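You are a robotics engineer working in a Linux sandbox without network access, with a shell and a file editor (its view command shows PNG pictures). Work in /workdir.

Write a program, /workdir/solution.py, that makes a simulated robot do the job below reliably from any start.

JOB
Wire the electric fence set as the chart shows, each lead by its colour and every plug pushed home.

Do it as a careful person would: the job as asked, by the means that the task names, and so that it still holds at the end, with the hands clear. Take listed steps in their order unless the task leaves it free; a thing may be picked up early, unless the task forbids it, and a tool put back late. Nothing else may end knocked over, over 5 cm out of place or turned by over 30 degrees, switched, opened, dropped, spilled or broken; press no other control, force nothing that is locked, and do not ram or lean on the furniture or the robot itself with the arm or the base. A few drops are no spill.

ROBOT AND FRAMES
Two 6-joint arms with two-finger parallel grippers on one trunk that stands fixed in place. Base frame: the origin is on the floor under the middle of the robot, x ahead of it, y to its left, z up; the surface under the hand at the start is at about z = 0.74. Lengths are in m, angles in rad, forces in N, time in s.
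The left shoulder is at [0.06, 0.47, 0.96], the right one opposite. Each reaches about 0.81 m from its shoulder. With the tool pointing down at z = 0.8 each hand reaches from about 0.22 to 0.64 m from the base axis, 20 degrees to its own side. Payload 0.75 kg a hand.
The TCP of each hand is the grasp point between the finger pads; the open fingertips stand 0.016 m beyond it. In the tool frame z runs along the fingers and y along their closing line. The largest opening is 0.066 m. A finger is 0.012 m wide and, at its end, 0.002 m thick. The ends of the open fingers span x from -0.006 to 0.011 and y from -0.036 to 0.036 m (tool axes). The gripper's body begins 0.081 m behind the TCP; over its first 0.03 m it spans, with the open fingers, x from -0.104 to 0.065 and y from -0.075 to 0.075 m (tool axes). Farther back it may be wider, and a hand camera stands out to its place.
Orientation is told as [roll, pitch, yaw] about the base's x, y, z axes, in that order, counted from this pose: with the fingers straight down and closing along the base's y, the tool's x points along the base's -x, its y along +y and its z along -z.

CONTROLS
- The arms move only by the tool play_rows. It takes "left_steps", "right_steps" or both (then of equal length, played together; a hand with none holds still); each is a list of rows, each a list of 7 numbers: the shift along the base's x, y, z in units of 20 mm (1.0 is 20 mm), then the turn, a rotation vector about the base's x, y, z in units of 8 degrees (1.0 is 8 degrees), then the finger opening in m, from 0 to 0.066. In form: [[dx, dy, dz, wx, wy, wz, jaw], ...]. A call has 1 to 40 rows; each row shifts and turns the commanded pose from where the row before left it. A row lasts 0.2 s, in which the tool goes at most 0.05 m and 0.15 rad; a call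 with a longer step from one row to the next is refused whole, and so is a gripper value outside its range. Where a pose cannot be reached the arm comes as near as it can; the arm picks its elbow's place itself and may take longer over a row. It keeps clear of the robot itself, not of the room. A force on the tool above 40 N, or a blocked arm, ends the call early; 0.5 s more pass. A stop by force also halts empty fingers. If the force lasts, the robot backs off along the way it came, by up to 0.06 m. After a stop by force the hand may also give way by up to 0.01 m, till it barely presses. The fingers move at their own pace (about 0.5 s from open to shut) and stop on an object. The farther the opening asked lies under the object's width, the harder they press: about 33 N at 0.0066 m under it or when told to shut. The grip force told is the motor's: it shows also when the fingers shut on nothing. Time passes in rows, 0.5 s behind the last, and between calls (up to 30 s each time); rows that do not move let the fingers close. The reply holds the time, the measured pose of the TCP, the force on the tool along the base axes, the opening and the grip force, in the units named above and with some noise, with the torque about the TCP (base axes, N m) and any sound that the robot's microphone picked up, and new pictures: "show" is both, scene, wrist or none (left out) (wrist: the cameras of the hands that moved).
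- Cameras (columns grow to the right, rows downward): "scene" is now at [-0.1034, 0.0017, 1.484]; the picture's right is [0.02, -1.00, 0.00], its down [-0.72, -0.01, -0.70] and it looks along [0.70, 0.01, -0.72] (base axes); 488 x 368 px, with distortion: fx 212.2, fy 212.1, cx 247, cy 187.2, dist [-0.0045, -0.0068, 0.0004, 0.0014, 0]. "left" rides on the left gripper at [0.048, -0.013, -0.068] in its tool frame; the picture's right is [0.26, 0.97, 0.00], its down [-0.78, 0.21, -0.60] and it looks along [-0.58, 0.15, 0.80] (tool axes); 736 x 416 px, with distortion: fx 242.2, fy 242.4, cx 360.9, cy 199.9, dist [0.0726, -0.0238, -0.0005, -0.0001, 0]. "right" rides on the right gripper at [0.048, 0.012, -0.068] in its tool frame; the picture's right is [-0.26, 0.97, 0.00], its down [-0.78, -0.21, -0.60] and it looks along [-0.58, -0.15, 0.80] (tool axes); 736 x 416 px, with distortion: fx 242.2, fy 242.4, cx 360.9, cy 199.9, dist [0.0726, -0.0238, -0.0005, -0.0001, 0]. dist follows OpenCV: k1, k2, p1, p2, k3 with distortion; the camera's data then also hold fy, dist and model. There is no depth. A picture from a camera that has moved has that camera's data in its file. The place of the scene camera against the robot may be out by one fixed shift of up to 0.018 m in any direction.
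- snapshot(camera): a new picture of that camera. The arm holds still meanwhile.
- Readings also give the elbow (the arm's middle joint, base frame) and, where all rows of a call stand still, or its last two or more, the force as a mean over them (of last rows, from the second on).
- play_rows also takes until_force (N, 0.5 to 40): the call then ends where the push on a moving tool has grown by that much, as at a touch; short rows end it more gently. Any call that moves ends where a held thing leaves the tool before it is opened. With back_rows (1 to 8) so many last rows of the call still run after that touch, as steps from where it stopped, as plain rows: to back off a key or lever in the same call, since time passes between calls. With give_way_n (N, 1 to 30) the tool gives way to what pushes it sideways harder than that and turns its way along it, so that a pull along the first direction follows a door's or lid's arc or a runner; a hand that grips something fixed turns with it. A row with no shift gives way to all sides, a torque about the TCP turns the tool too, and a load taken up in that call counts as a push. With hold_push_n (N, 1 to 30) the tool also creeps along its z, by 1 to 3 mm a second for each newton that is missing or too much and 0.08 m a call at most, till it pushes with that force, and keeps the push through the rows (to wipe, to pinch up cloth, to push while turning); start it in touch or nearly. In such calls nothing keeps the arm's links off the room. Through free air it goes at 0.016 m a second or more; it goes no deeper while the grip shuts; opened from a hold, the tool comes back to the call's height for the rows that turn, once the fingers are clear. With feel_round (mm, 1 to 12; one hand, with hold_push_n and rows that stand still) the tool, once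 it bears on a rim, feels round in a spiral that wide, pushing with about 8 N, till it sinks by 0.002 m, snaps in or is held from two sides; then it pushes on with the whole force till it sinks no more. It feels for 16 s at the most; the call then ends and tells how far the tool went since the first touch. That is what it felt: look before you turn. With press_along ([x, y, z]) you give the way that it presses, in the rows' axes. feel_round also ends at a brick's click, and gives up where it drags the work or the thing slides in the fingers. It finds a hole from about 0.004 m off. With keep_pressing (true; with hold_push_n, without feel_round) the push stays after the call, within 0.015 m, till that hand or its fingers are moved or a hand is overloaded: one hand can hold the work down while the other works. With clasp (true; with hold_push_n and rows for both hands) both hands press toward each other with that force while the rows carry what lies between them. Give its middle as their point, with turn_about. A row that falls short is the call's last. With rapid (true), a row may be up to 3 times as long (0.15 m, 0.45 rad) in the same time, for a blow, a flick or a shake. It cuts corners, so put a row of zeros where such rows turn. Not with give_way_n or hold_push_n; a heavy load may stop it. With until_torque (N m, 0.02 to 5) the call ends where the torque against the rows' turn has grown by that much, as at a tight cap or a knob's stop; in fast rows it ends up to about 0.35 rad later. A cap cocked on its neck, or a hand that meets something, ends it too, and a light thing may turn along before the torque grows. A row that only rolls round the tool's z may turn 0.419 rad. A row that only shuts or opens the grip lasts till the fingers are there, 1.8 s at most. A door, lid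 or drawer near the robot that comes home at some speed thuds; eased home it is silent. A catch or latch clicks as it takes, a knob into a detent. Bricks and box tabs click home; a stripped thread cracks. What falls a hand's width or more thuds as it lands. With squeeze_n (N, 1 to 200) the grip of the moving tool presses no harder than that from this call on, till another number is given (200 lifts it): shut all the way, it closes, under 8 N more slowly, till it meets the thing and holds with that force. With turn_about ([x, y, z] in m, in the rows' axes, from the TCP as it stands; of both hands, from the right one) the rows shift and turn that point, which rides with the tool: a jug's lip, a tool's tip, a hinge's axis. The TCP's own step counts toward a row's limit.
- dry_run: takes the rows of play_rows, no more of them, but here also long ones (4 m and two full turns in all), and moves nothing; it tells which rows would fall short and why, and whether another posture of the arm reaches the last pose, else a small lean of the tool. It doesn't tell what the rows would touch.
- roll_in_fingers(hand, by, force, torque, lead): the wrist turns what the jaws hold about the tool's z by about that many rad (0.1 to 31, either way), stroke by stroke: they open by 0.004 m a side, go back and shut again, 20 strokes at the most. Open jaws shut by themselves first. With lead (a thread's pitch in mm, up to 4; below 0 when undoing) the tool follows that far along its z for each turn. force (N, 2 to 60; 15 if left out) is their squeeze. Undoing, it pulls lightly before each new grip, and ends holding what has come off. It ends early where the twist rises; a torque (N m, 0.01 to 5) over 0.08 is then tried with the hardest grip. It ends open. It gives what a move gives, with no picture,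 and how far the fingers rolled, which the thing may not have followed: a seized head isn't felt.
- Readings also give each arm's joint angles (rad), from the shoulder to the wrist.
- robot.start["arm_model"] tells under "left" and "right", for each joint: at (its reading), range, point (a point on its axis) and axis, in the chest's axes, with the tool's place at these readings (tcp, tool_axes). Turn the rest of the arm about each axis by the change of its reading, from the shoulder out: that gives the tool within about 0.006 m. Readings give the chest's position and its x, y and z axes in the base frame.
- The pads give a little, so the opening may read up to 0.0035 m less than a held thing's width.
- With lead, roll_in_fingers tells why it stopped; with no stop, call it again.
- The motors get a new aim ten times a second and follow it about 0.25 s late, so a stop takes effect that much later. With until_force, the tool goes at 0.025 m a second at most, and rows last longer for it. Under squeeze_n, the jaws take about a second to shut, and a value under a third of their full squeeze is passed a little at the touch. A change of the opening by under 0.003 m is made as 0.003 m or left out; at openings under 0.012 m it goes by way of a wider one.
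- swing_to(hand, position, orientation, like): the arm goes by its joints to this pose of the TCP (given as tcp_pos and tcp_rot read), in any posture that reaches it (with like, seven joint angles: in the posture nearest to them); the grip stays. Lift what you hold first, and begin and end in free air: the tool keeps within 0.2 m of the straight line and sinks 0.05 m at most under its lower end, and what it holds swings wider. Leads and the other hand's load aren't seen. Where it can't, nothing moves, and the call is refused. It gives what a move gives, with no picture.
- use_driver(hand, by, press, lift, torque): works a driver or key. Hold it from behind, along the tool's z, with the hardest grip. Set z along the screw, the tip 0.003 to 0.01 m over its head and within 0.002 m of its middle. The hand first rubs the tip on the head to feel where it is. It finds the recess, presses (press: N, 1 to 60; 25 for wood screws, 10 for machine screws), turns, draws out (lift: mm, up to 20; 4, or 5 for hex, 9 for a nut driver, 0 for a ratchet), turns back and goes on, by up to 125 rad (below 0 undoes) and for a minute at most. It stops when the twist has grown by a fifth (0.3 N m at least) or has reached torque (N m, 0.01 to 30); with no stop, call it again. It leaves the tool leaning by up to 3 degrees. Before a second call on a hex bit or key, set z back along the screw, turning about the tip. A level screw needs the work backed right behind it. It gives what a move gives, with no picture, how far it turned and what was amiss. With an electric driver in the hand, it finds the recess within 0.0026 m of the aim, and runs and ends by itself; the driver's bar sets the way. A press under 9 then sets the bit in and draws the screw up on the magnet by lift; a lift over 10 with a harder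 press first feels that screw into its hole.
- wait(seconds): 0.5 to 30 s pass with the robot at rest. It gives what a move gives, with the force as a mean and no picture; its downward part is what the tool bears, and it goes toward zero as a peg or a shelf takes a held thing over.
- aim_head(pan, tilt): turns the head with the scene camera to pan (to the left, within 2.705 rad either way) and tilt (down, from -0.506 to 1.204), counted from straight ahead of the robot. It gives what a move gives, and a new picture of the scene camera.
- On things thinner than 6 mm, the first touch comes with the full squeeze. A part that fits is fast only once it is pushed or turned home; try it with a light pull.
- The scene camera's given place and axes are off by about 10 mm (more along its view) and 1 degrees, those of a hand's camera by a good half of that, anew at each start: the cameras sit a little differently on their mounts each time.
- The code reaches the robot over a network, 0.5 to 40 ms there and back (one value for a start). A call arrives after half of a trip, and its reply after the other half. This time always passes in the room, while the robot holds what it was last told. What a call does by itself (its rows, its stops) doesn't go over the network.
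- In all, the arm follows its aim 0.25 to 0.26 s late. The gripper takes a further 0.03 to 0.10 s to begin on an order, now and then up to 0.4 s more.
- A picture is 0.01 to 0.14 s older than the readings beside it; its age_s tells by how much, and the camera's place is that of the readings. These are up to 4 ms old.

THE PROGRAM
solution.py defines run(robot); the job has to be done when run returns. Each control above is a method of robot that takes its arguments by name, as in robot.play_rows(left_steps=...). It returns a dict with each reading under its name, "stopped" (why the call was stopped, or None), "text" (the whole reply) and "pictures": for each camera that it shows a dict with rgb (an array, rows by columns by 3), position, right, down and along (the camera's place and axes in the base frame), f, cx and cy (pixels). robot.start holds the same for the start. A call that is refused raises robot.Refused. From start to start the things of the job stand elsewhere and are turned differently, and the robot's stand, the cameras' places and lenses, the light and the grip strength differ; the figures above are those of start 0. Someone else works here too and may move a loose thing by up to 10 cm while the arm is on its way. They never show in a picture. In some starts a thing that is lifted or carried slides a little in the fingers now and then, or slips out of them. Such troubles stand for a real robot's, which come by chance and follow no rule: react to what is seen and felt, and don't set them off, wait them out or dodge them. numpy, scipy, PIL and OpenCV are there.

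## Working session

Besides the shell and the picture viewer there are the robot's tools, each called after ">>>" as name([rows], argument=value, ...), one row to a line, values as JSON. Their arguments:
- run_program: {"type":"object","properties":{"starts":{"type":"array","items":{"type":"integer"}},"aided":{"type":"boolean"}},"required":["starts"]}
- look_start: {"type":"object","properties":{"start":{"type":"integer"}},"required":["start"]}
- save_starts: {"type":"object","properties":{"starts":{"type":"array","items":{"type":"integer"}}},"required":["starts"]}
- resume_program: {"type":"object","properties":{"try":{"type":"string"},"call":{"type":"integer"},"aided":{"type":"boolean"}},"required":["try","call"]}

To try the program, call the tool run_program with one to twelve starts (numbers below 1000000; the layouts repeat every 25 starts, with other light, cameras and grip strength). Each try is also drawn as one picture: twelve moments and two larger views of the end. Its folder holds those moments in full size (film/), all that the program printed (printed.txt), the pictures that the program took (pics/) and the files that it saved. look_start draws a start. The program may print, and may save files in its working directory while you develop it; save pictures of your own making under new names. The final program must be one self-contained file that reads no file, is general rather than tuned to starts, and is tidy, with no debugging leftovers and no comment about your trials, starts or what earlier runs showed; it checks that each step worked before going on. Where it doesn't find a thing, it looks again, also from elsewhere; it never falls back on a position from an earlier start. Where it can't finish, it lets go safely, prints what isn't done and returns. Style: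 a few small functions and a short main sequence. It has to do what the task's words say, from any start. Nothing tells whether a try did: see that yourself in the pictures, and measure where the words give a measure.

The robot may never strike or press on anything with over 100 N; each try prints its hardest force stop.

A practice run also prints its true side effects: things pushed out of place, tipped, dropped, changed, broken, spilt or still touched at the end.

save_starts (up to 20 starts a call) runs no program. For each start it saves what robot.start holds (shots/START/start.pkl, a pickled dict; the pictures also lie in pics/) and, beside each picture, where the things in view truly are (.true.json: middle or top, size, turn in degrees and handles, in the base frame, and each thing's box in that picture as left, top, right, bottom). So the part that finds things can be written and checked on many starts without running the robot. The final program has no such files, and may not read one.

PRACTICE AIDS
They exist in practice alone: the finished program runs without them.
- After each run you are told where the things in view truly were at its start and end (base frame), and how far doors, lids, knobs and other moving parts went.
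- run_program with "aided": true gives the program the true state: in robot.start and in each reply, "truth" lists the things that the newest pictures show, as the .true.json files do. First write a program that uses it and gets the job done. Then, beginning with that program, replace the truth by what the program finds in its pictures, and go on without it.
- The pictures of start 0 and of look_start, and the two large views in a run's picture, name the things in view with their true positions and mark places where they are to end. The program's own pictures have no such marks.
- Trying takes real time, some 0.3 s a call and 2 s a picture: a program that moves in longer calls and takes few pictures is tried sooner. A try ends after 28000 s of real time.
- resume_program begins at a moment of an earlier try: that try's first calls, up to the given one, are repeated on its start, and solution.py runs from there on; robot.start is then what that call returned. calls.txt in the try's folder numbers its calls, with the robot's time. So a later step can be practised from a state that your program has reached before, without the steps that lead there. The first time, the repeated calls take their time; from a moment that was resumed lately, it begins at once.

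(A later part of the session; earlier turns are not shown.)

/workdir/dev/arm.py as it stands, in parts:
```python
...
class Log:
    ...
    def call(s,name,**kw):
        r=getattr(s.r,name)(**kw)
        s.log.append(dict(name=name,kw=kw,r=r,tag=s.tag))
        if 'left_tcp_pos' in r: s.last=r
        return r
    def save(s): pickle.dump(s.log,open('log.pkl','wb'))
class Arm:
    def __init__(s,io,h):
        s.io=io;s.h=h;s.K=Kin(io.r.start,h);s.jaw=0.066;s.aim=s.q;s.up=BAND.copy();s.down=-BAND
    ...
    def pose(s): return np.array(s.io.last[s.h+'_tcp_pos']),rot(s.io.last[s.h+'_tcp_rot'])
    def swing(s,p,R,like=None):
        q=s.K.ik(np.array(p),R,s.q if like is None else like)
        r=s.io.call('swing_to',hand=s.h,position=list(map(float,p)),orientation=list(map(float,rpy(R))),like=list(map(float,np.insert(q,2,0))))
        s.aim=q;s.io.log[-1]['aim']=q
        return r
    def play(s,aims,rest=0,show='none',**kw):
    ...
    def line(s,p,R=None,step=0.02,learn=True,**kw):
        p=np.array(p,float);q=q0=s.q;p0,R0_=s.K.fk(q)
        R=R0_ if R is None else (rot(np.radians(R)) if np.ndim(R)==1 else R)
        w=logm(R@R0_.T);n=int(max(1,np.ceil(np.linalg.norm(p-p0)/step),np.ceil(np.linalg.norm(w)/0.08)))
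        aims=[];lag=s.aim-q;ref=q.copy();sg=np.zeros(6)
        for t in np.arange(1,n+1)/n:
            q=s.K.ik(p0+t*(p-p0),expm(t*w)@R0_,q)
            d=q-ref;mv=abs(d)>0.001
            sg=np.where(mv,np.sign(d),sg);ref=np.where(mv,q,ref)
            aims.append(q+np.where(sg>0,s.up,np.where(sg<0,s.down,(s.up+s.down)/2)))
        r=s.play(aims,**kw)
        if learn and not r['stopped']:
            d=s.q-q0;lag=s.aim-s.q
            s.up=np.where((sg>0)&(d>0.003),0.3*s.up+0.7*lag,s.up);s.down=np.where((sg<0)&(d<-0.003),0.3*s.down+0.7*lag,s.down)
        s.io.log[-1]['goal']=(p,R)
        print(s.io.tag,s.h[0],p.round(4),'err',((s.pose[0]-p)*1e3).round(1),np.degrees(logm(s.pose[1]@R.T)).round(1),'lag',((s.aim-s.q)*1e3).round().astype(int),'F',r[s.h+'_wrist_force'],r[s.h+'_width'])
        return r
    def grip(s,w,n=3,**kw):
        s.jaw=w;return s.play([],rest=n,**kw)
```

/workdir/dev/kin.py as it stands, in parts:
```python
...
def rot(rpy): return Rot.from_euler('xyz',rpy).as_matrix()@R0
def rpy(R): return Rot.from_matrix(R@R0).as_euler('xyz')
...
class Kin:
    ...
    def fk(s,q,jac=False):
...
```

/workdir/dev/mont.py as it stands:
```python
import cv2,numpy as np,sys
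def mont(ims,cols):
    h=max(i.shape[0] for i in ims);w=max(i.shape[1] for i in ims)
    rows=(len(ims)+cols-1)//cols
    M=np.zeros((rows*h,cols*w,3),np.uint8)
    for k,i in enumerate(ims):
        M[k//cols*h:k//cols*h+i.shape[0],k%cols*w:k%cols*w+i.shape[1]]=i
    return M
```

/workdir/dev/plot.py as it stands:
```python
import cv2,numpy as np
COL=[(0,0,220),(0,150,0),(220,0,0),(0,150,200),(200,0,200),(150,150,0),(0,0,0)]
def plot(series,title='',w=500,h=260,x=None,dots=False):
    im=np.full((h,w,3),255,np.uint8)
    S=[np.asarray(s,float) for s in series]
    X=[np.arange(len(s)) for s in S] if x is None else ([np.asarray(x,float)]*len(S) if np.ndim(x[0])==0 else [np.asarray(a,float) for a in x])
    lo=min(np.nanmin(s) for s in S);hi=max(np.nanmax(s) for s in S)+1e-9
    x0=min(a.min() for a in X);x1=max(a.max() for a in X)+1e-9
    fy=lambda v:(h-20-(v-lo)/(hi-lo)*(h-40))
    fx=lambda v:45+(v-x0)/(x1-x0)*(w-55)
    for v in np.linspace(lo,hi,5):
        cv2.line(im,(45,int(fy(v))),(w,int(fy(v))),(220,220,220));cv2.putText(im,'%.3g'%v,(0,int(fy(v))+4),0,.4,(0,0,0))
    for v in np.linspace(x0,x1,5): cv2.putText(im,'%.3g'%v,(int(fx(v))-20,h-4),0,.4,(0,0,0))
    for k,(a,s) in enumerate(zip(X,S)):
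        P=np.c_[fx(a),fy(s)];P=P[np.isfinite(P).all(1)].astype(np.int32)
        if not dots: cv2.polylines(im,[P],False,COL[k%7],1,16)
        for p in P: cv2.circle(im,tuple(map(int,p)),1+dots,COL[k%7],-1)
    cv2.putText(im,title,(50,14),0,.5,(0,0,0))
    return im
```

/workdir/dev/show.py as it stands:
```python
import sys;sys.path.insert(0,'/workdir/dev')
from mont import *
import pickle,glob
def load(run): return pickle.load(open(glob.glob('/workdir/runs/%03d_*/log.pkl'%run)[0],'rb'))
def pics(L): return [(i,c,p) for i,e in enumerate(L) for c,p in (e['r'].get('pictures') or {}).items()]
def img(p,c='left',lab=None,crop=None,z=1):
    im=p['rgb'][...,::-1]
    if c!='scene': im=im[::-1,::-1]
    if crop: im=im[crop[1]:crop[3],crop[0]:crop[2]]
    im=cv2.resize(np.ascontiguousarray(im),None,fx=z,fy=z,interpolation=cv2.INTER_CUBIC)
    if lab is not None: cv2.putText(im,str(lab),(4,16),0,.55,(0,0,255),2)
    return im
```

>>> run_program(starts=[0], aided=true)

```text
start 0: the program ran to its end; ended at 24 s after 19 calls; force stops 0; side effects: fe yellow lead a is still touched; picture: runs/007_start0/film.png
truly, at the start (base frame, m): yellow lead middle [0.248, -0.026, 0.745]; yellow plug middle [0.332, 0.027, 0.746], turned -87.0 degrees; yellow plug middle [0.344, -0.064, 0.746], turned -85.0 degrees; black lead middle [0.233, 0.152, 0.743]; black plug middle [0.304, 0.226, 0.746], turned -71.0 degrees; black plug middle [0.334, 0.137, 0.746], turned -71.0 degrees; red lead middle [0.339, -0.25, 0.744]; red plug middle [0.37, -0.141, 0.747], turned -40.0 degrees; red plug middle [0.447, -0.241, 0.746], turned -57.0 degrees; blue lead middle [0.341, -0.155, 0.743]; blue plug middle [0.434, -0.108, 0.746], turned -90.0 degrees; blue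 plug middle [0.434, -0.202, 0.746], turned -90.0 degrees; green lead middle [0.253, -0.107, 0.742]; green plug middle [0.426, 0.057, 0.746], turned -97.0 degrees; green plug middle [0.375, -0.311, 0.746], turned -98.0 degrees
truly, at the end (base frame, m): yellow lead middle [0.341, 0.099, 0.757]; yellow plug middle [0.456, 0.156, 0.782], turned -90.0 degrees; yellow plug middle [0.353, -0.036, 0.746], turned -156.0 degrees; black lead middle [0.233, 0.152, 0.743]; black plug middle [0.304, 0.226, 0.746], turned -71.0 degrees; black plug middle [0.334, 0.137, 0.746], turned -71.0 degrees; red lead middle [0.339, -0.25, 0.744]; red plug middle [0.37, -0.141, 0.747], turned -40.0 degrees; red plug middle [0.447, -0.241, 0.746], turned -57.0 degrees; blue lead middle [0.341, -0.155, 0.743]; blue plug middle [0.434, -0.108, 0.746], turned -90.0 degrees; blue plug middle [0.434, -0.202, 0.746], turned -90.0 degrees; green lead middle [0.253, -0.107, 0.742]; green plug middle [0.426, 0.057, 0.746], turned -97.0 degrees; green plug middle [0.375, -0.311, 0.746], turned -98.0 degrees
 l [0.322 0.027 0.85 ] err [-2.1  0.6  0.2] [0.1 0.1 0.1] lag [ -1  -5 -17  -6   1   2] F [-3.6, 9.6, 1.0] 0.03
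 r [ 0.33 -0.09  0.85] err [-0.6  0.5  1.1] [-0.1 -0.1  0.4] lag [  2  -6 -12  11  -3  -5] F [-5.8, -5.7, 1.8] 0.066
 r [ 0.33  -0.075  0.8  ] err [ 7.7  2.5 10.5] [ 1.2 -0.7 -1. ] lag [ 11   9  -5  11  -4 -18] F [-5.0, -9.0, 12.1] 0.066
 l [0.322 0.027 0.785] err [-0.4  1.8 -1.3] [0.1 0.1 0.4] lag [ 1 -5 -2 -6 -6 -4] F [-0.1, -2.5, 3.1] 0.03
 l [0.322 0.027 0.765] err [-0.2 -1.1  0.3] [-0.   0.2 -0.1] lag [  0  -6 -11 -12  -7   7] F [-3.5, 10.0, 3.4] 0.03
 l [0.322 0.027 0.756] err [ 0.8 -1.2  0. ] [-0.1 -0.1 -0.2] lag [ 2 -8  2 -7 -2  4] F [1.2, -3.0, 2.9] 0.03
time: 15.3
left_tcp_pos: [0.3231, 0.0257, 0.756]
left_tcp_rot: [-0.007, -0.529, 0.054]
left_wrist_force: [0.7, -1.9, 3.9]
left_mean force: [0.86, -2.71, 3.38]
left_wrist_torque: [-0.01, 0.12, 0.07]
left_width: 0.0118
left_gripper_force: 32.9
left_joint angles: [1.223, 0.787, 0.0, 1.52, -0.73, 0.806, 1.784]
left_elbow: [0.1469, 0.231, 1.13]
right_tcp_pos: [0.3325, -0.0712, 0.8029]
right_tcp_rot: [-0.005, -0.532, 1.396]
right_wrist_force: [-1.7, -1.7, 2.2]
right_mean force: [-1.43, -1.88, 2.7]
right_wrist_torque: [-0.03, 0.09, 0.04]
right_width: 0.066
right_gripper_force: 0.1
right_joint angles:
 l [0.322 0.027 0.8  ] err [-0.8  1.  -2.6] [0.1 0.1 0. ] lag [ -1 -35  -4   5   6 -11] F [2.2, -7.8, -6.1] 0.0118
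 l [0.42  0.152 0.8  ] err [ 2.9 -0.8  2.5] [-0.1 -0.5  0.2] lag [ -1 -33   3  -2  -7 -14] F [6.5, -8.6, -4.4] 0.0118
 r [0.4  0.   0.84] err [-4.7 -2.5 -8.7] [-1.1  0.9  0.1] lag [  5  -6 -14  -4  -4   3] F [-6.5, -10.0, 1.8] 0.066
 r [0.42  0.04  0.815] err [-3.1 -0.8 -3.4] [-0.5  0.2  0. ] lag [  3  -4 -19   4  -2  -5] F [-7.5, -9.7, 1.5] 0.066
 l [0.44  0.152 0.795] err [-0.4  0.4 -0.3] [-0.1 -0.1 -0.3] lag [ -1  -4 -19  10   3 -15] F [-6.6, 6.0, 3.3] 0.0118
 l [0.45  0.152 0.795] err [-1.2 -0.1 -0.5] [ 0.1  0.3 -0.6] lag [ -1  -3 -22   1  10   2] F [-6.2, 8.0, 1.9] 0.0118
```

```bash
cd /workdir; python3 - <<'E'
import sys;sys.path.insert(0,'dev')
from show import *
L=load(7);P=pics(L)
print([(i,c) for i,c,p in P])
cv2.imwrite('view/a.png',mont([img(p,c,(i,c),crop=(240,100,540,340),z=1.6) for i,c,p in P if i in(8,9,10,11,12,13,16,18,19)],3))
E
```

```text
[(0, 'scene'), (0, 'right'), (0, 'left'), (8, 'left'), (9, 'left'), (10, 'right'), (11, 'left'), (12, 'right'), (13, 'left'), (15, 'right'), (16, 'left'), (17, 'right'), (18, 'left'), (19, 'right')]
```

View /workdir/view/a.png

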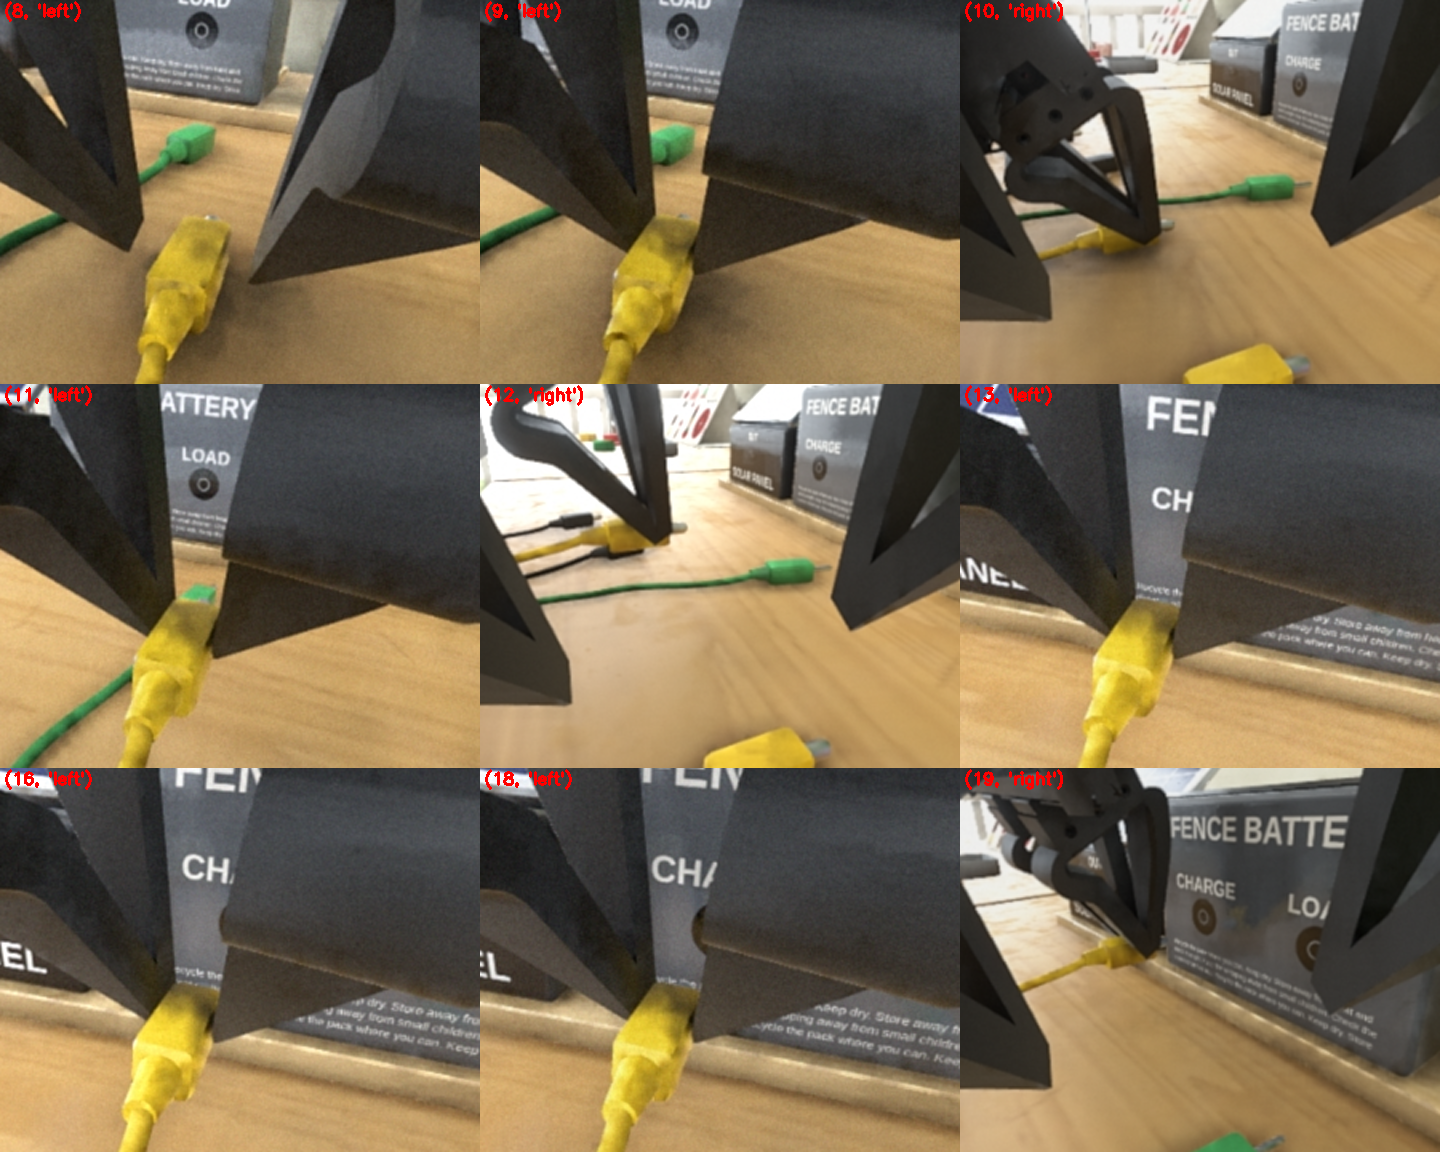

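```bash
cd /workdir
python3 - <<'E'
import re
s=open('dev/arm.py').read()
s=s.replace("        if 'left_tcp_pos' in r: s.last=r\n","        if 'left_tcp_pos' in r: s.last=r\n        x=[l for l in r['text'].split('\\n') if not l.startswith(('left_','right_','time','chest','head','left joints','right joints','stops so'))]\n        if x: print('   >>',x,[k for k in r if not k.startswith(('left','right','chest','head'))])\n")
open('dev/arm.py','w').write(s)
E
cat > solution.py <<'E'
import sys;sys.path.insert(0,'/workdir/dev')
from arm import *
def run(robot):
    io=Log(robot);l=Arm(io,'left');r=Arm(io,'right')
    for a in(l,r): a.up[1]-=0.02;a.down[1]-=0.02;a.up[2]-=0.006;a.down[2]-=0.006
    r.swing([0.36,-0.25,0.95],rot([0,-0.2,0]))
    l.swing([0.33,0.15,0.95],rot([0,-0.5,0]))
    l.jaw=0.03
    l.line([0.313,0.027,0.85],[0,-30,3])
    l.line([0.313,0.027,0.785],[0,-30,3])
    l.line([0.313,0.027,0.765],[0,-30,3],step=0.005)
    l.line([0.313,0.027,0.755],[0,-30,3],step=0.005,show='wrist')
    l.grip(0.0,show='wrist')
    l.line([0.313,0.027,0.80],[0,-30,3],step=0.01,show='wrist')
    l.line([0.42,0.148,0.80],[0,-30,0])
    r.line([0.40,0.0,0.85],[0,-30,60])
    r.line([0.42,0.04,0.815],[0,-30,60])
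    l.line([0.43,0.148,0.798],[0,-30,0])
    l.line([0.44,0.148,0.798],[0,-30,0],show='wrist')
    io.call('snapshot',camera='right')
    for x in np.arange(0.444,0.475,0.003):
        l.line([x,0.148,0.798],[0,-30,0],learn=False)
        if abs(x-0.456)<1e-4: io.call('snapshot',camera='right');io.call('snapshot',camera='left')
    io.call('snapshot',camera='right');io.call('snapshot',camera='left')
    io.save()
E
```

```text
(no output)
```

>>> run_program(starts=[0], aided=true)

```text
start 0: the program ran to its end; ended at 29 s after 29 calls; force stops 0; side effects: fe yellow lead a is still touched; picture: runs/008_start0/film.png
truly, at the start (base frame, m): yellow lead middle [0.248, -0.026, 0.745]; yellow plug middle [0.332, 0.027, 0.746], turned -87.0 degrees; yellow plug middle [0.344, -0.064, 0.746], turned -85.0 degrees; black lead middle [0.233, 0.152, 0.743]; black plug middle [0.304, 0.226, 0.746], turned -71.0 degrees; black plug middle [0.334, 0.137, 0.746], turned -71.0 degrees; red lead middle [0.339, -0.25, 0.744]; red plug middle [0.37, -0.141, 0.747], turned -40.0 degrees; red plug middle [0.447, -0.241, 0.746], turned -57.0 degrees; blue lead middle [0.341, -0.155, 0.743]; blue plug middle [0.434, -0.108, 0.746], turned -90.0 degrees; blue plug middle [0.434, -0.202, 0.746], turned -90.0 degrees; green lead middle [0.253, -0.107, 0.742]; green plug middle [0.426, 0.057, 0.746], turned -97.0 degrees; green plug middle [0.375, -0.311, 0.746], turned -98.0 degrees
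truly, at the end (base frame, m): yellow lead middle [0.356, 0.098, 0.757]; yellow plug middle [0.476, 0.147, 0.78], turned -92.0 degrees; yellow plug middle [0.354, -0.038, 0.746], turned -164.0 degrees; black lead middle [0.233, 0.152, 0.743]; black plug middle [0.304, 0.226, 0.746], turned -71.0 degrees; black plug middle [0.334, 0.137, 0.746], turned -71.0 degrees; red lead middle [0.339, -0.25, 0.744]; red plug middle [0.37, -0.141, 0.747], turned -40.0 degrees; red plug middle [0.447, -0.241, 0.746], turned -57.0 degrees; blue lead middle [0.341, -0.155, 0.743]; blue plug middle [0.434, -0.108, 0.746], turned -90.0 degrees; blue plug middle [0.434, -0.202, 0.746], turned -90.0 degrees; green lead middle [0.253, -0.107, 0.742]; green plug middle [0.426, 0.057, 0.746], turned -97.0 degrees; green plug middle [0.375, -0.311, 0.746], turned -98.0 degrees
   0.1 -0.1] lag [  0  -5 -12 -11  -7  15] F [-2.6, 9.2, 4.8] 0.03
 l [0.313 0.027 0.755] err [ 0.6 -0.9  0.2] [-0.2 -0.1  0.2] lag [ 0 -6  0 -6 -5  4] F [-0.2, -1.8, 3.7] 0.03
 l [0.313 0.027 0.8  ] err [-1.2  0.4 -0.8] [-0.2  0.   0. ] lag [ -2 -31  -8   6  11 -11] F [5.2, -11.1, -5.4] 0.0118
 l [0.42  0.148 0.8  ] err [ 2.4 -1.5  2.3] [ 0.1 -0.2 -0.3] lag [ -2 -32   2 -10  -7   7] F [6.2, -8.0, -6.0] 0.0118
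 r [0.4  0.   0.85] err [-0.8  0.3  0.6] [-0.  -0.2  0.1] lag [  1  -5 -18   5  -2  -6] F [-4.9, -6.9, 2.0] 0.066
 r [0.42  0.04  0.815] err [-1.1 -0.6 -0.7] [-0.3  0.1  0.2] lag [  0  -5 -20   0   0   5] F [-7.1, -10.0, 1.3] 0.066
 l [0.43  0.148 0.798] err [-1.1 -0.3 -0.2] [-0.3  0.   0.1] lag [ -3  -4 -19   9  -1  -8] F [-5.4, 6.4, 2.0] 0.0118
 l [0.44  0.148 0.798] err [-0.7  0.6  0. ] [0.2 0.2 0.6] lag [ -3  -5 -14   1  -1  -7] F [-5.5, 7.5, 1.7] 0.0118
   >> ['taken'] ['stopped', 'text', 'taken', 'truth', 'pictures']
 l [0.444 0.148 0.798] err [0.4 0.7 0.5] [ 0.2 -0.  -0.3] lag [ -1  -2 -17  -5  -1   1] F [-6.6, 6.3, 2.3] 0.0118
 l [0.447 0.148 0.798] err [-0.8  0.3 -0.1] [-0.2  0.2  0. ] lag [ -2  -2 -18  -3   7  -1] F [-6.7, 6.9, 1.6] 0.0118
 l [0.45  0.148 0.798] err [0.  0.2 0.1] [ 0.   0.  -0.1] lag [ -2  -4 -17  -4   6  -3] F [-6.3, 7.7, 2.2] 0.0118
 l [0.453 0.148 0.798] err [-0.4  0.2 -0.3] [ 0.  -0.1 -0.3] lag [ -4  -4 -20   8   7  -7] F [-7.1, 6.6, 2.1] 0.0118
 l [0.456 0.148 0.798] err [-0.7 -0.3  0.1] [-0.  -0.1 -0.2] lag [ -3  -4 -18   4   6  -6] F [-6.0, 7.5, 2.3] 0.0118
   >> ['taken'] ['stopped', 'text', 'taken', 'truth', 'pictures']
   >> ['taken'] ['stopped', 'text', 'taken', 'truth', 'pictures']
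 l [0.459 0.148 0.798] err [-0.6 -0.5 -0.1] [-0.  -0.1 -0.2] lag [ -5  -4 -18   7   5  -9] F [-7.7, 6.2, 2.1] 0.0118
 l [0.462 0.148 0.798] err [-1.7 -1.   0.1] [-0.  -0.  -0.3] lag [ -6  -3 -19   6   5  -9] F [-7.3, 7.7, 2.3] 0.0118
 l [0.465 0.148 0.798] err [-4.5 -1.6 -1.4] [ 0.2  0.2 -0.3] lag [-11  -3 -24   3   4 -11] F [-11.0, 7.6, 2.5] 0.0118
 l [0.468 0.148 0.798] err [-7.2 -3.  -2.9] [ 0.3  0.5 -0.5] lag [-18  -5 -23  -1   1 -10] F [-12.2, 9.1, 3.0] 0.0118
 l [0.471 0.148 0.798] err [-10.1  -4.7  -4. ] [ 0.4  0.7 -0.5] lag [-23  -7 -24  -4  -4 -12] F [-14.7, 11.0, 4.5] 0.0118
 l [0.474 0.148 0.798] err [-12.8  -5.4  -4.6] [ 0.5  0.8 -0.7] lag [-29  -4 -31 -12  -7 -18] F [-16.5, 10.0, 5.3] 0.0118
   >> ['taken'] ['stopped', 'text', 'taken', 'truth', 'pictures']
   >> ['taken'] ['stopped', 'text', 'taken', 'truth', 'pictures']
```

```bash
cd /workdir; sed -i "s/'stops so'))\]/'stops so','taken'))]/" dev/arm.py; python3 - <<'E'
import sys;sys.path.insert(0,'dev')
from show import *
L=load(8);P=pics(L)
print([(i,c) for i,c,p in P])
S=P[-6:]
cv2.imwrite('view/a.png',mont([img(p,c,(i,c),crop=(300,130,460,290),z=3) for i,c,p in S if c=='left']+[img(p,c,(i,c),crop=(300,130,460,290),z=3) for i,c,p in S if c=='right'],3))
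E
```

```text
[(0, 'scene'), (0, 'right'), (0, 'left'), (6, 'left'), (7, 'left'), (8, 'left'), (13, 'left'), (14, 'right'), (20, 'right'), (21, 'left'), (28, 'right'), (29, 'left')]
```

View /workdir/view/a.png

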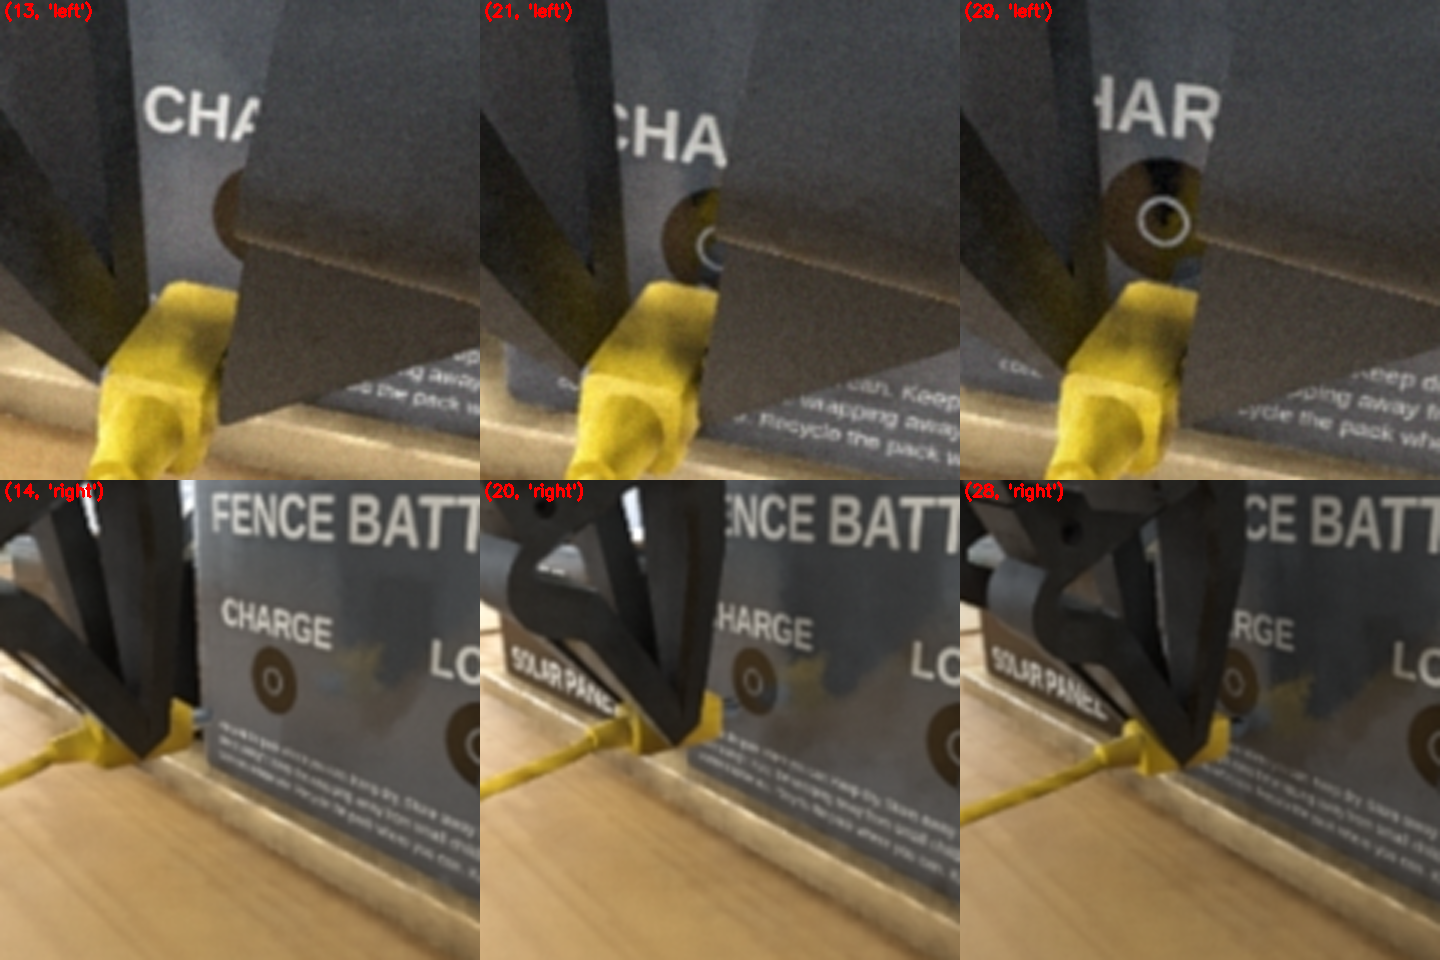

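```bash
cd /workdir; cat > solution.py <<'E'
import sys;sys.path.insert(0,'/workdir/dev')
from arm import *
KP=np.array([43,265,227,78,37,10.4])
def run(robot):
    io=Log(robot);l=Arm(io,'left');r=Arm(io,'right')
    for a in(l,r): a.up[1]-=0.02;a.down[1]-=0.02;a.up[2]-=0.006;a.down[2]-=0.006
    r.swing([0.36,-0.25,0.95],rot([0,-0.2,0]))
    l.swing([0.33,0.15,0.95],rot([0,-0.5,0]))
    l.jaw=0.03
    l.line([0.313,0.027,0.85],[0,-30,3])
    l.line([0.313,0.027,0.785],[0,-30,3])
    l.line([0.313,0.027,0.765],[0,-30,3],step=0.005)
    l.line([0.313,0.027,0.755],[0,-30,3],step=0.005)
    l.grip(0.0)
    l.line([0.313,0.027,0.80],[0,-30,3],step=0.01)
    l.line([0.42,0.148,0.80],[0,-30,0])
    r.line([0.40,0.0,0.85],[0,-30,60])
    r.line([0.445,0.04,0.815],[0,-30,60])
    l.line([0.43,0.144,0.806],[0,-30,0])
    l.line([0.44,0.144,0.806],[0,-30,0])
    def push(F,**kw):
        _,_,J=l.K.fk(l.q,True)
        a=base+J[:3].T@np.array(F)/KP
        r_=l.play([(l.aim+a)/2,a],**kw)
        print(io.tag,F,(l.pose[0]*1e3).round(1),np.degrees(rpy(l.pose[1])).round(1),'lag',((l.aim-l.q)*1e3).round().astype(int),r_['left_wrist_force'])
    for y,z in[(0.144,0.800),(0.144,0.803),(0.144,0.812),(0.144,0.809),(0.144,0.806)]:
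        io.tag='probe'
        l.line([0.447,y,z],[0,-30,0],learn=False)
        l.line([0.453,y,z],[0,-30,0],step=0.003)
        l.line([0.458,y,z],[0,-30,0],step=0.003,show='wrist')
        l.line([0.466,y,z],[0,-30,0],step=0.003,learn=False)
        base=l.aim.copy()
        io.tag='push'
        push([4,0,0],show='wrist');io.call('snapshot',camera='right')
        if l.pose[0][0]>0.4645 or z==0.800:
            for F in range(7,26,3): push([F,0,0],show='wrist' if F in(13,25) else 'none')
            io.call('snapshot',camera='right')
            if z!=0.800: break
        push([0,0,0])
    io.save()
E
```

```text
(no output)
```

>>> run_program(starts=[0], aided=true)

```text
start 0: the program crashed; ended at 30 s after 25 calls; force stops 0; side effects: fe yellow lead a is still touched; picture: runs/009_start0/film.png
truly, at the start (base frame, m): yellow lead middle [0.248, -0.026, 0.745]; yellow plug middle [0.332, 0.027, 0.746], turned -87.0 degrees; yellow plug middle [0.344, -0.064, 0.746], turned -85.0 degrees; black lead middle [0.233, 0.152, 0.743]; black plug middle [0.304, 0.226, 0.746], turned -71.0 degrees; black plug middle [0.334, 0.137, 0.746], turned -71.0 degrees; red lead middle [0.339, -0.25, 0.744]; red plug middle [0.37, -0.141, 0.747], turned -40.0 degrees; red plug middle [0.447, -0.241, 0.746], turned -57.0 degrees; blue lead middle [0.341, -0.155, 0.743]; blue plug middle [0.434, -0.108, 0.746], turned -90.0 degrees; blue plug middle [0.434, -0.202, 0.746], turned -90.0 degrees; green lead middle [0.253, -0.107, 0.742]; green plug middle [0.426, 0.057, 0.746], turned -97.0 degrees; green plug middle [0.375, -0.311, 0.746], turned -98.0 degrees
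truly, at the end (base frame, m): yellow lead middle [0.356, 0.096, 0.759]; yellow plug middle [0.476, 0.145, 0.785], turned -90.0 degrees; yellow plug middle [0.356, -0.038, 0.746], turned -162.0 degrees; black lead middle [0.233, 0.152, 0.743]; black plug middle [0.304, 0.226, 0.746], turned -71.0 degrees; black plug middle [0.334, 0.137, 0.746], turned -71.0 degrees; red lead middle [0.339, -0.25, 0.744]; red plug middle [0.37, -0.141, 0.747], turned -40.0 degrees; red plug middle [0.447, -0.241, 0.746], turned -57.0 degrees; blue lead middle [0.341, -0.155, 0.743]; blue plug middle [0.434, -0.108, 0.746], turned -90.0 degrees; blue plug middle [0.434, -0.202, 0.746], turned -90.0 degrees; green lead middle [0.253, -0.107, 0.742]; green plug middle [0.426, 0.057, 0.746], turned -97.0 degrees; green plug middle [0.375, -0.311, 0.746], turned -98.0 degrees
-0.1 -0.8] [ 0.2  0.2 -0.3] lag [ -1  -5 -15  -3   6   5] F [-5.8, 7.4, 1.4] 0.0118
probe l [0.447 0.144 0.8  ] err [-0.3 -0.8 -0.7] [-0.1  0.2  0.2] lag [ -2  -7 -12  -9  -5   4] F [-6.1, 7.4, 3.6] 0.0118
probe l [0.453 0.144 0.8  ] err [-0.4 -1.  -0.7] [ 0.  -0.1  0.2] lag [ -4  -6 -14   3   0  -7] F [-5.8, 6.9, 2.2] 0.0118
probe l [0.458 0.144 0.8  ] err [-0.2  0.2 -0.4] [ 0.  -0.1  0.1] lag [ -4  -7 -15   3   1 -12] F [-6.3, 7.2, 3.0] 0.0118
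probe l [0.466 0.144 0.8  ] err [-5.3 -1.7 -1.9] [ 0.3  0.6 -0.3] lag [-13  -6 -20 -10   2  -3] F [-11.4, 9.6, 3.7] 0.0118
push [4, 0, 0] [460.9 142.5 798. ] [  0.2 -29.4  -0.2] lag [-43  -7 -23 -15  -2  -4] [-16.5, 7.4, 5.4]
push [7, 0, 0] [461.1 142.6 798.1] [  0.2 -29.3  -0.1] lag [-64  -9 -26 -23  -5  -3] [-23.5, 9.5, 6.6]
push [10, 0, 0] [461.5 142.6 798.1] [  0.2 -29.3  -0.2] lag [-87 -10 -30 -29  -8   1] [-27.5, 10.0, 7.1]
push [13, 0, 0] [461.8 142.6 798.2] [  0.  -29.1   0.3] lag [-108  -13  -30  -39  -13    1] [-26.4, 1.9, 6.9]
push [16, 0, 0] [462.2 142.9 798. ] [ -0.5 -29.1   1. ] lag [-128  -14  -33  -44  -14   -6] [-31.6, 1.8, 8.9]
   >> ['stopped in row 2 (left hand): the arm was blocked; the commanded pose is now the measured one'] ['stopped', 'text', 'time', 'stops so far', 'stopped in row 2 (left hand)', 'truth', 'pictures']
  ! stopped in row 2 (left hand): the arm was blocked; the commanded pose is now the measured one []
push [19, 0, 0] [461.1 140.8 797.5] [ -0.6 -29.    1. ] lag [0 0 0 0 0 0] [1.2, -4.6, 0.8]
Traceback (most recent call last):
  File "solution.py", line 36, in run
    for F in range(7,26,3): push([F,0,0],show='wrist' if F in(13,25) else 'none')
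                            ~~~~^^^^^^^^^^^^^^^^^^^^^^^^^^^^^^^^^^^^^^^^^^^^^^^^^
  File "solution.py", line 24, in push
    r_=l.play([(l.aim+a)/2,a],**kw)
  File "/workdir/dev/arm.py", line 32, in play
    r=s.io.call('play_rows',**{s.h+'_steps':[[float(x) for x in w] for w in rows]},show=show,**kw)
  File "/workdir/dev/arm.py", line 8, in call
    r=getattr(s.r,name)(**kw)
Refused: row 2 steps farther than a row can; nothing moved
```

```bash
cd /workdir; tail -n +12 runs/009_start0/printed.txt | cut -c1-150
```

```text
probe l [0.453 0.144 0.8  ] err [-0.4 -1.  -0.7] [ 0.  -0.1  0.2] lag [ -4  -6 -14   3   0  -7] F [-5.8, 6.9, 2.2] 0.0118
probe l [0.458 0.144 0.8  ] err [-0.2  0.2 -0.4] [ 0.  -0.1  0.1] lag [ -4  -7 -15   3   1 -12] F [-6.3, 7.2, 3.0] 0.0118
probe l [0.466 0.144 0.8  ] err [-5.3 -1.7 -1.9] [ 0.3  0.6 -0.3] lag [-13  -6 -20 -10   2  -3] F [-11.4, 9.6, 3.7] 0.0118
push [4, 0, 0] [460.9 142.5 798. ] [  0.2 -29.4  -0.2] lag [-43  -7 -23 -15  -2  -4] [-16.5, 7.4, 5.4]
push [7, 0, 0] [461.1 142.6 798.1] [  0.2 -29.3  -0.1] lag [-64  -9 -26 -23  -5  -3] [-23.5, 9.5, 6.6]
push [10, 0, 0] [461.5 142.6 798.1] [  0.2 -29.3  -0.2] lag [-87 -10 -30 -29  -8   1] [-27.5, 10.0, 7.1]
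push [13, 0, 0] [461.8 142.6 798.2] [  0.  -29.1   0.3] lag [-108  -13  -30  -39  -13    1] [-26.4, 1.9, 6.9]
push [16, 0, 0] [462.2 142.9 798. ] [ -0.5 -29.1   1. ] lag [-128  -14  -33  -44  -14   -6] [-31.6, 1.8, 8.9]
   >> ['stopped in row 2 (left hand): the arm was blocked; the commanded pose is now the measured one'] ['stopped', 'text', 'time', 'stops so far', 's
  ! stopped in row 2 (left hand): the arm was blocked; the commanded pose is now the measured one []
push [19, 0, 0] [461.1 140.8 797.5] [ -0.6 -29.    1. ] lag [0 0 0 0 0 0] [1.2, -4.6, 0.8]
Traceback (most recent call last):
  File "solution.py", line 36, in run
    for F in range(7,26,3): push([F,0,0],show='wrist' if F in(13,25) else 'none')
                            ~~~~^^^^^^^^^^^^^^^^^^^^^^^^^^^^^^^^^^^^^^^^^^^^^^^^^
  File "solution.py", line 24, in push
    r_=l.play([(l.aim+a)/2,a],**kw)
  File "/workdir/dev/arm.py", line 32, in play
    r=s.io.call('play_rows',**{s.h+'_steps':[[float(x) for x in w] for w in rows]},show=show,**kw)
  File "/workdir/dev/arm.py", line 8, in call
    r=getattr(s.r,name)(**kw)
Refused: row 2 steps farther than a row can; nothing moved
```

```bash
cd /workdir
python3 - <<'E'
s=open('solution.py').read()
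s=s.replace("[(0.144,0.800),(0.144,0.803),(0.144,0.812),(0.144,0.809),(0.144,0.806)]","[(0.144,0.803),(0.144,0.812),(0.144,0.809),(0.144,0.806),(0.147,0.806),(0.141,0.806)]")
s=s.replace(" or z==0.800","").replace("range(7,26,3)","range(6,17,2)").replace("F in(13,25)","F in(10,16)").replace("if z!=0.800: break","break")
s=s.replace("        l.line([0.447,y,z]","        io.save();l.line([0.447,y,z]")
open('solution.py','w').write(s)
s=open('dev/arm.py').read()
s=s.replace("        print(s.io.tag,s.h[0]","        if s.io.tag: print(s.io.tag,s.h[0]")
open('dev/arm.py','w').write(s)
E
```

```text
(no output)
```

>>> run_program(starts=[0], aided=true)

```text
start 0: the program ran to its end; ended at 54 s after 55 calls; force stops 0; side effects: fe yellow lead a is still touched; picture: runs/010_start0/film.png
truly, at the start (base frame, m): yellow lead middle [0.248, -0.026, 0.745]; yellow plug middle [0.332, 0.027, 0.746], turned -87.0 degrees; yellow plug middle [0.344, -0.064, 0.746], turned -85.0 degrees; black lead middle [0.233, 0.152, 0.743]; black plug middle [0.304, 0.226, 0.746], turned -71.0 degrees; black plug middle [0.334, 0.137, 0.746], turned -71.0 degrees; red lead middle [0.339, -0.25, 0.744]; red plug middle [0.37, -0.141, 0.747], turned -40.0 degrees; red plug middle [0.447, -0.241, 0.746], turned -57.0 degrees; blue lead middle [0.341, -0.155, 0.743]; blue plug middle [0.434, -0.108, 0.746], turned -90.0 degrees; blue plug middle [0.434, -0.202, 0.746], turned -90.0 degrees; green lead middle [0.253, -0.107, 0.742]; green plug middle [0.426, 0.057, 0.746], turned -97.0 degrees; green plug middle [0.375, -0.311, 0.746], turned -98.0 degrees
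truly, at the end (base frame, m): yellow lead middle [0.356, 0.096, 0.761]; yellow plug middle [0.476, 0.141, 0.791], turned -91.0 degrees; yellow plug middle [0.357, -0.036, 0.746], turned -161.0 degrees; black lead middle [0.233, 0.152, 0.743]; black plug middle [0.304, 0.226, 0.746], turned -71.0 degrees; black plug middle [0.334, 0.137, 0.746], turned -71.0 degrees; red lead middle [0.339, -0.25, 0.744]; red plug middle [0.37, -0.141, 0.747], turned -40.0 degrees; red plug middle [0.447, -0.241, 0.746], turned -57.0 degrees; blue lead middle [0.341, -0.155, 0.743]; blue plug middle [0.434, -0.108, 0.746], turned -90.0 degrees; blue plug middle [0.434, -0.202, 0.746], turned -90.0 degrees; green lead middle [0.253, -0.107, 0.742]; green plug middle [0.426, 0.057, 0.746], turned -97.0 degrees; green plug middle [0.375, -0.311, 0.746], turned -98.0 degrees
809] err [-0.1 -0.1 -0.6] [-0.1 -0.1 -0.1] lag [ -4  -5 -22   0   8 -12] F [-6.2, 6.8, 2.4] 0.0118
probe l [0.466 0.144 0.809] err [-5.5 -3.1 -1.6] [ 0.4  0.4 -0.5] lag [-16  -4 -24  -5   1  -8] F [-12.2, 8.9, 3.5] 0.0118
push [4, 0, 0] [460.8 141.1 807.5] [  0.6 -29.5  -0.8] lag [-47  -7 -26 -15  -6  -1] [-17.0, 7.8, 3.8]
push [0, 0, 0] [460.6 140.5 807.3] [  0.3 -29.4  -0.1] lag [-16  -8 -19 -12  -4 -10] [-9.9, 6.1, 2.9]
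probe l [0.447 0.144 0.806] err [ 0.9 -0.5  0.1] [-0.2 -0.1  0.1] lag [  4 -33  -1  -5   2   2] F [7.9, -8.5, -4.7] 0.0118
probe l [0.453 0.144 0.806] err [1.1 0.1 0.1] [ 0.1 -0.2 -0.2] lag [ -3  -5 -20   6   9 -11] F [-6.8, 7.5, 1.8] 0.0118
probe l [0.458 0.144 0.806] err [ 0.1 -0.4  0. ] [ 0.2 -0.  -0.1] lag [ -4  -7 -15   3   4  -6] F [-6.7, 7.3, 1.0] 0.0118
probe l [0.466 0.144 0.806] err [-4.7  0.  -1.9] [0.1 0.4 0.2] lag [-11  -4 -26  -2  -5 -17] F [-11.7, 8.9, 5.5] 0.0118
push [4, 0, 0] [461.7 144.3 804.1] [ -0.3 -29.4   0.7] lag [-38  -5 -29 -14  -9 -15] [-17.6, 6.5, 8.1]
push [0, 0, 0] [461.6 143.9 804.1] [ -0.4 -29.3   1. ] lag [ -7  -4 -23 -12  -7 -15] [-11.0, 7.3, 7.7]
probe l [0.447 0.147 0.806] err [ 0.7 -0.9  0.4] [-0.2 -0.1  0.1] lag [  3 -33   1  -5  -1   1] F [7.7, -8.5, -4.2] 0.0118
probe l [0.453 0.147 0.806] err [0.9 1.2 0.7] [-0.1  0.1 -0.1] lag [  1  -3 -17  -4   7   5] F [-6.8, 7.7, 3.0] 0.0118
probe l [0.458 0.147 0.806] err [-0.4 -0.7  0.1] [ 0.   0.2 -0.1] lag [ -1  -4 -15  -9   8   9] F [-6.8, 7.2, 1.0] 0.0118
probe l [0.466 0.147 0.806] err [-4.  -1.9 -1.5] [0.1 0.2 0.1] lag [-11  -7 -18  -5   2  -4] F [-9.5, 8.2, 3.3] 0.0118
push [4, 0, 0] [463.9 146.  804.8] [  0.2 -29.8  -0.2] lag [-36  -8 -19 -15  -2   6] [-13.4, 5.8, 2.0]
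push [0, 0, 0] [463.9 145.6 804.7] [  0.3 -29.8   0.1] lag [ -8  -8 -11 -12  -3   5] [-8.7, 7.6, 1.8]
probe l [0.447 0.141 0.806] err [ 0.3 -1.8 -0.6] [-0.1  0.2 -0.1] lag [  2 -36   3 -13  -1  11] F [7.1, -9.9, -4.8] 0.0118
probe l [0.453 0.141 0.806] err [ 0.1  0.5 -1.2] [ 0.1 -0.1  0.2] lag [ -1  -7 -16  -1   6  -3] F [-6.5, 7.3, 2.2] 0.0118
probe l [0.458 0.141 0.806] err [-0.2 -0.3  0.7] [ 0.2 -0.3  0. ] lag [ -5  -5 -17   5   2 -12] F [-6.7, 7.0, 2.4] 0.0118
probe l [0.466 0.141 0.806] err [-5.8 -4.1 -2.5] [ 0.1  0.4 -0.5] lag [-16  -9 -20  -5  -1  -9] F [-12.0, 8.8, 3.2] 0.0118
push [4, 0, 0] [460.5 137.1 803.4] [  0.1 -29.4  -0.8] lag [-44 -11 -22 -19  -3   7] [-15.9, 6.0, 4.0]
push [0, 0, 0] [460.4 136.7 803.3] [  0.  -29.3  -0.5] lag [-15  -9 -16 -15  -1   2] [-6.3, 3.1, 3.1]
```

```bash
cd /workdir; python3 - <<'E'
s=open('solution.py').read()
s=s.replace("[(0.144,0.803),(0.144,0.812),(0.144,0.809),(0.144,0.806),(0.147,0.806),(0.141,0.806)]","[(0.1475,0.806)]")
s=s.replace("l.pose[0][0]>0.4645","True").replace("range(6,17,2)","range(5,17,1)").replace("push([4,0,0],show","push([2,0,0]);push([3,0,0]);push([4,0,0],show")
s=s.replace("        push([0,0,0])\n","""        push([0,0,0])
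    for F in(8,0,-2,-4,-6,-7,-8,-9,-10,-12,-14): 
        push([F,0,0],show='wrist' if F==0 else 'none')
        if l.pose[0][0]<0.462: break
""")
open('solution.py','w').write(s)
E
```

```text
(no output)
```

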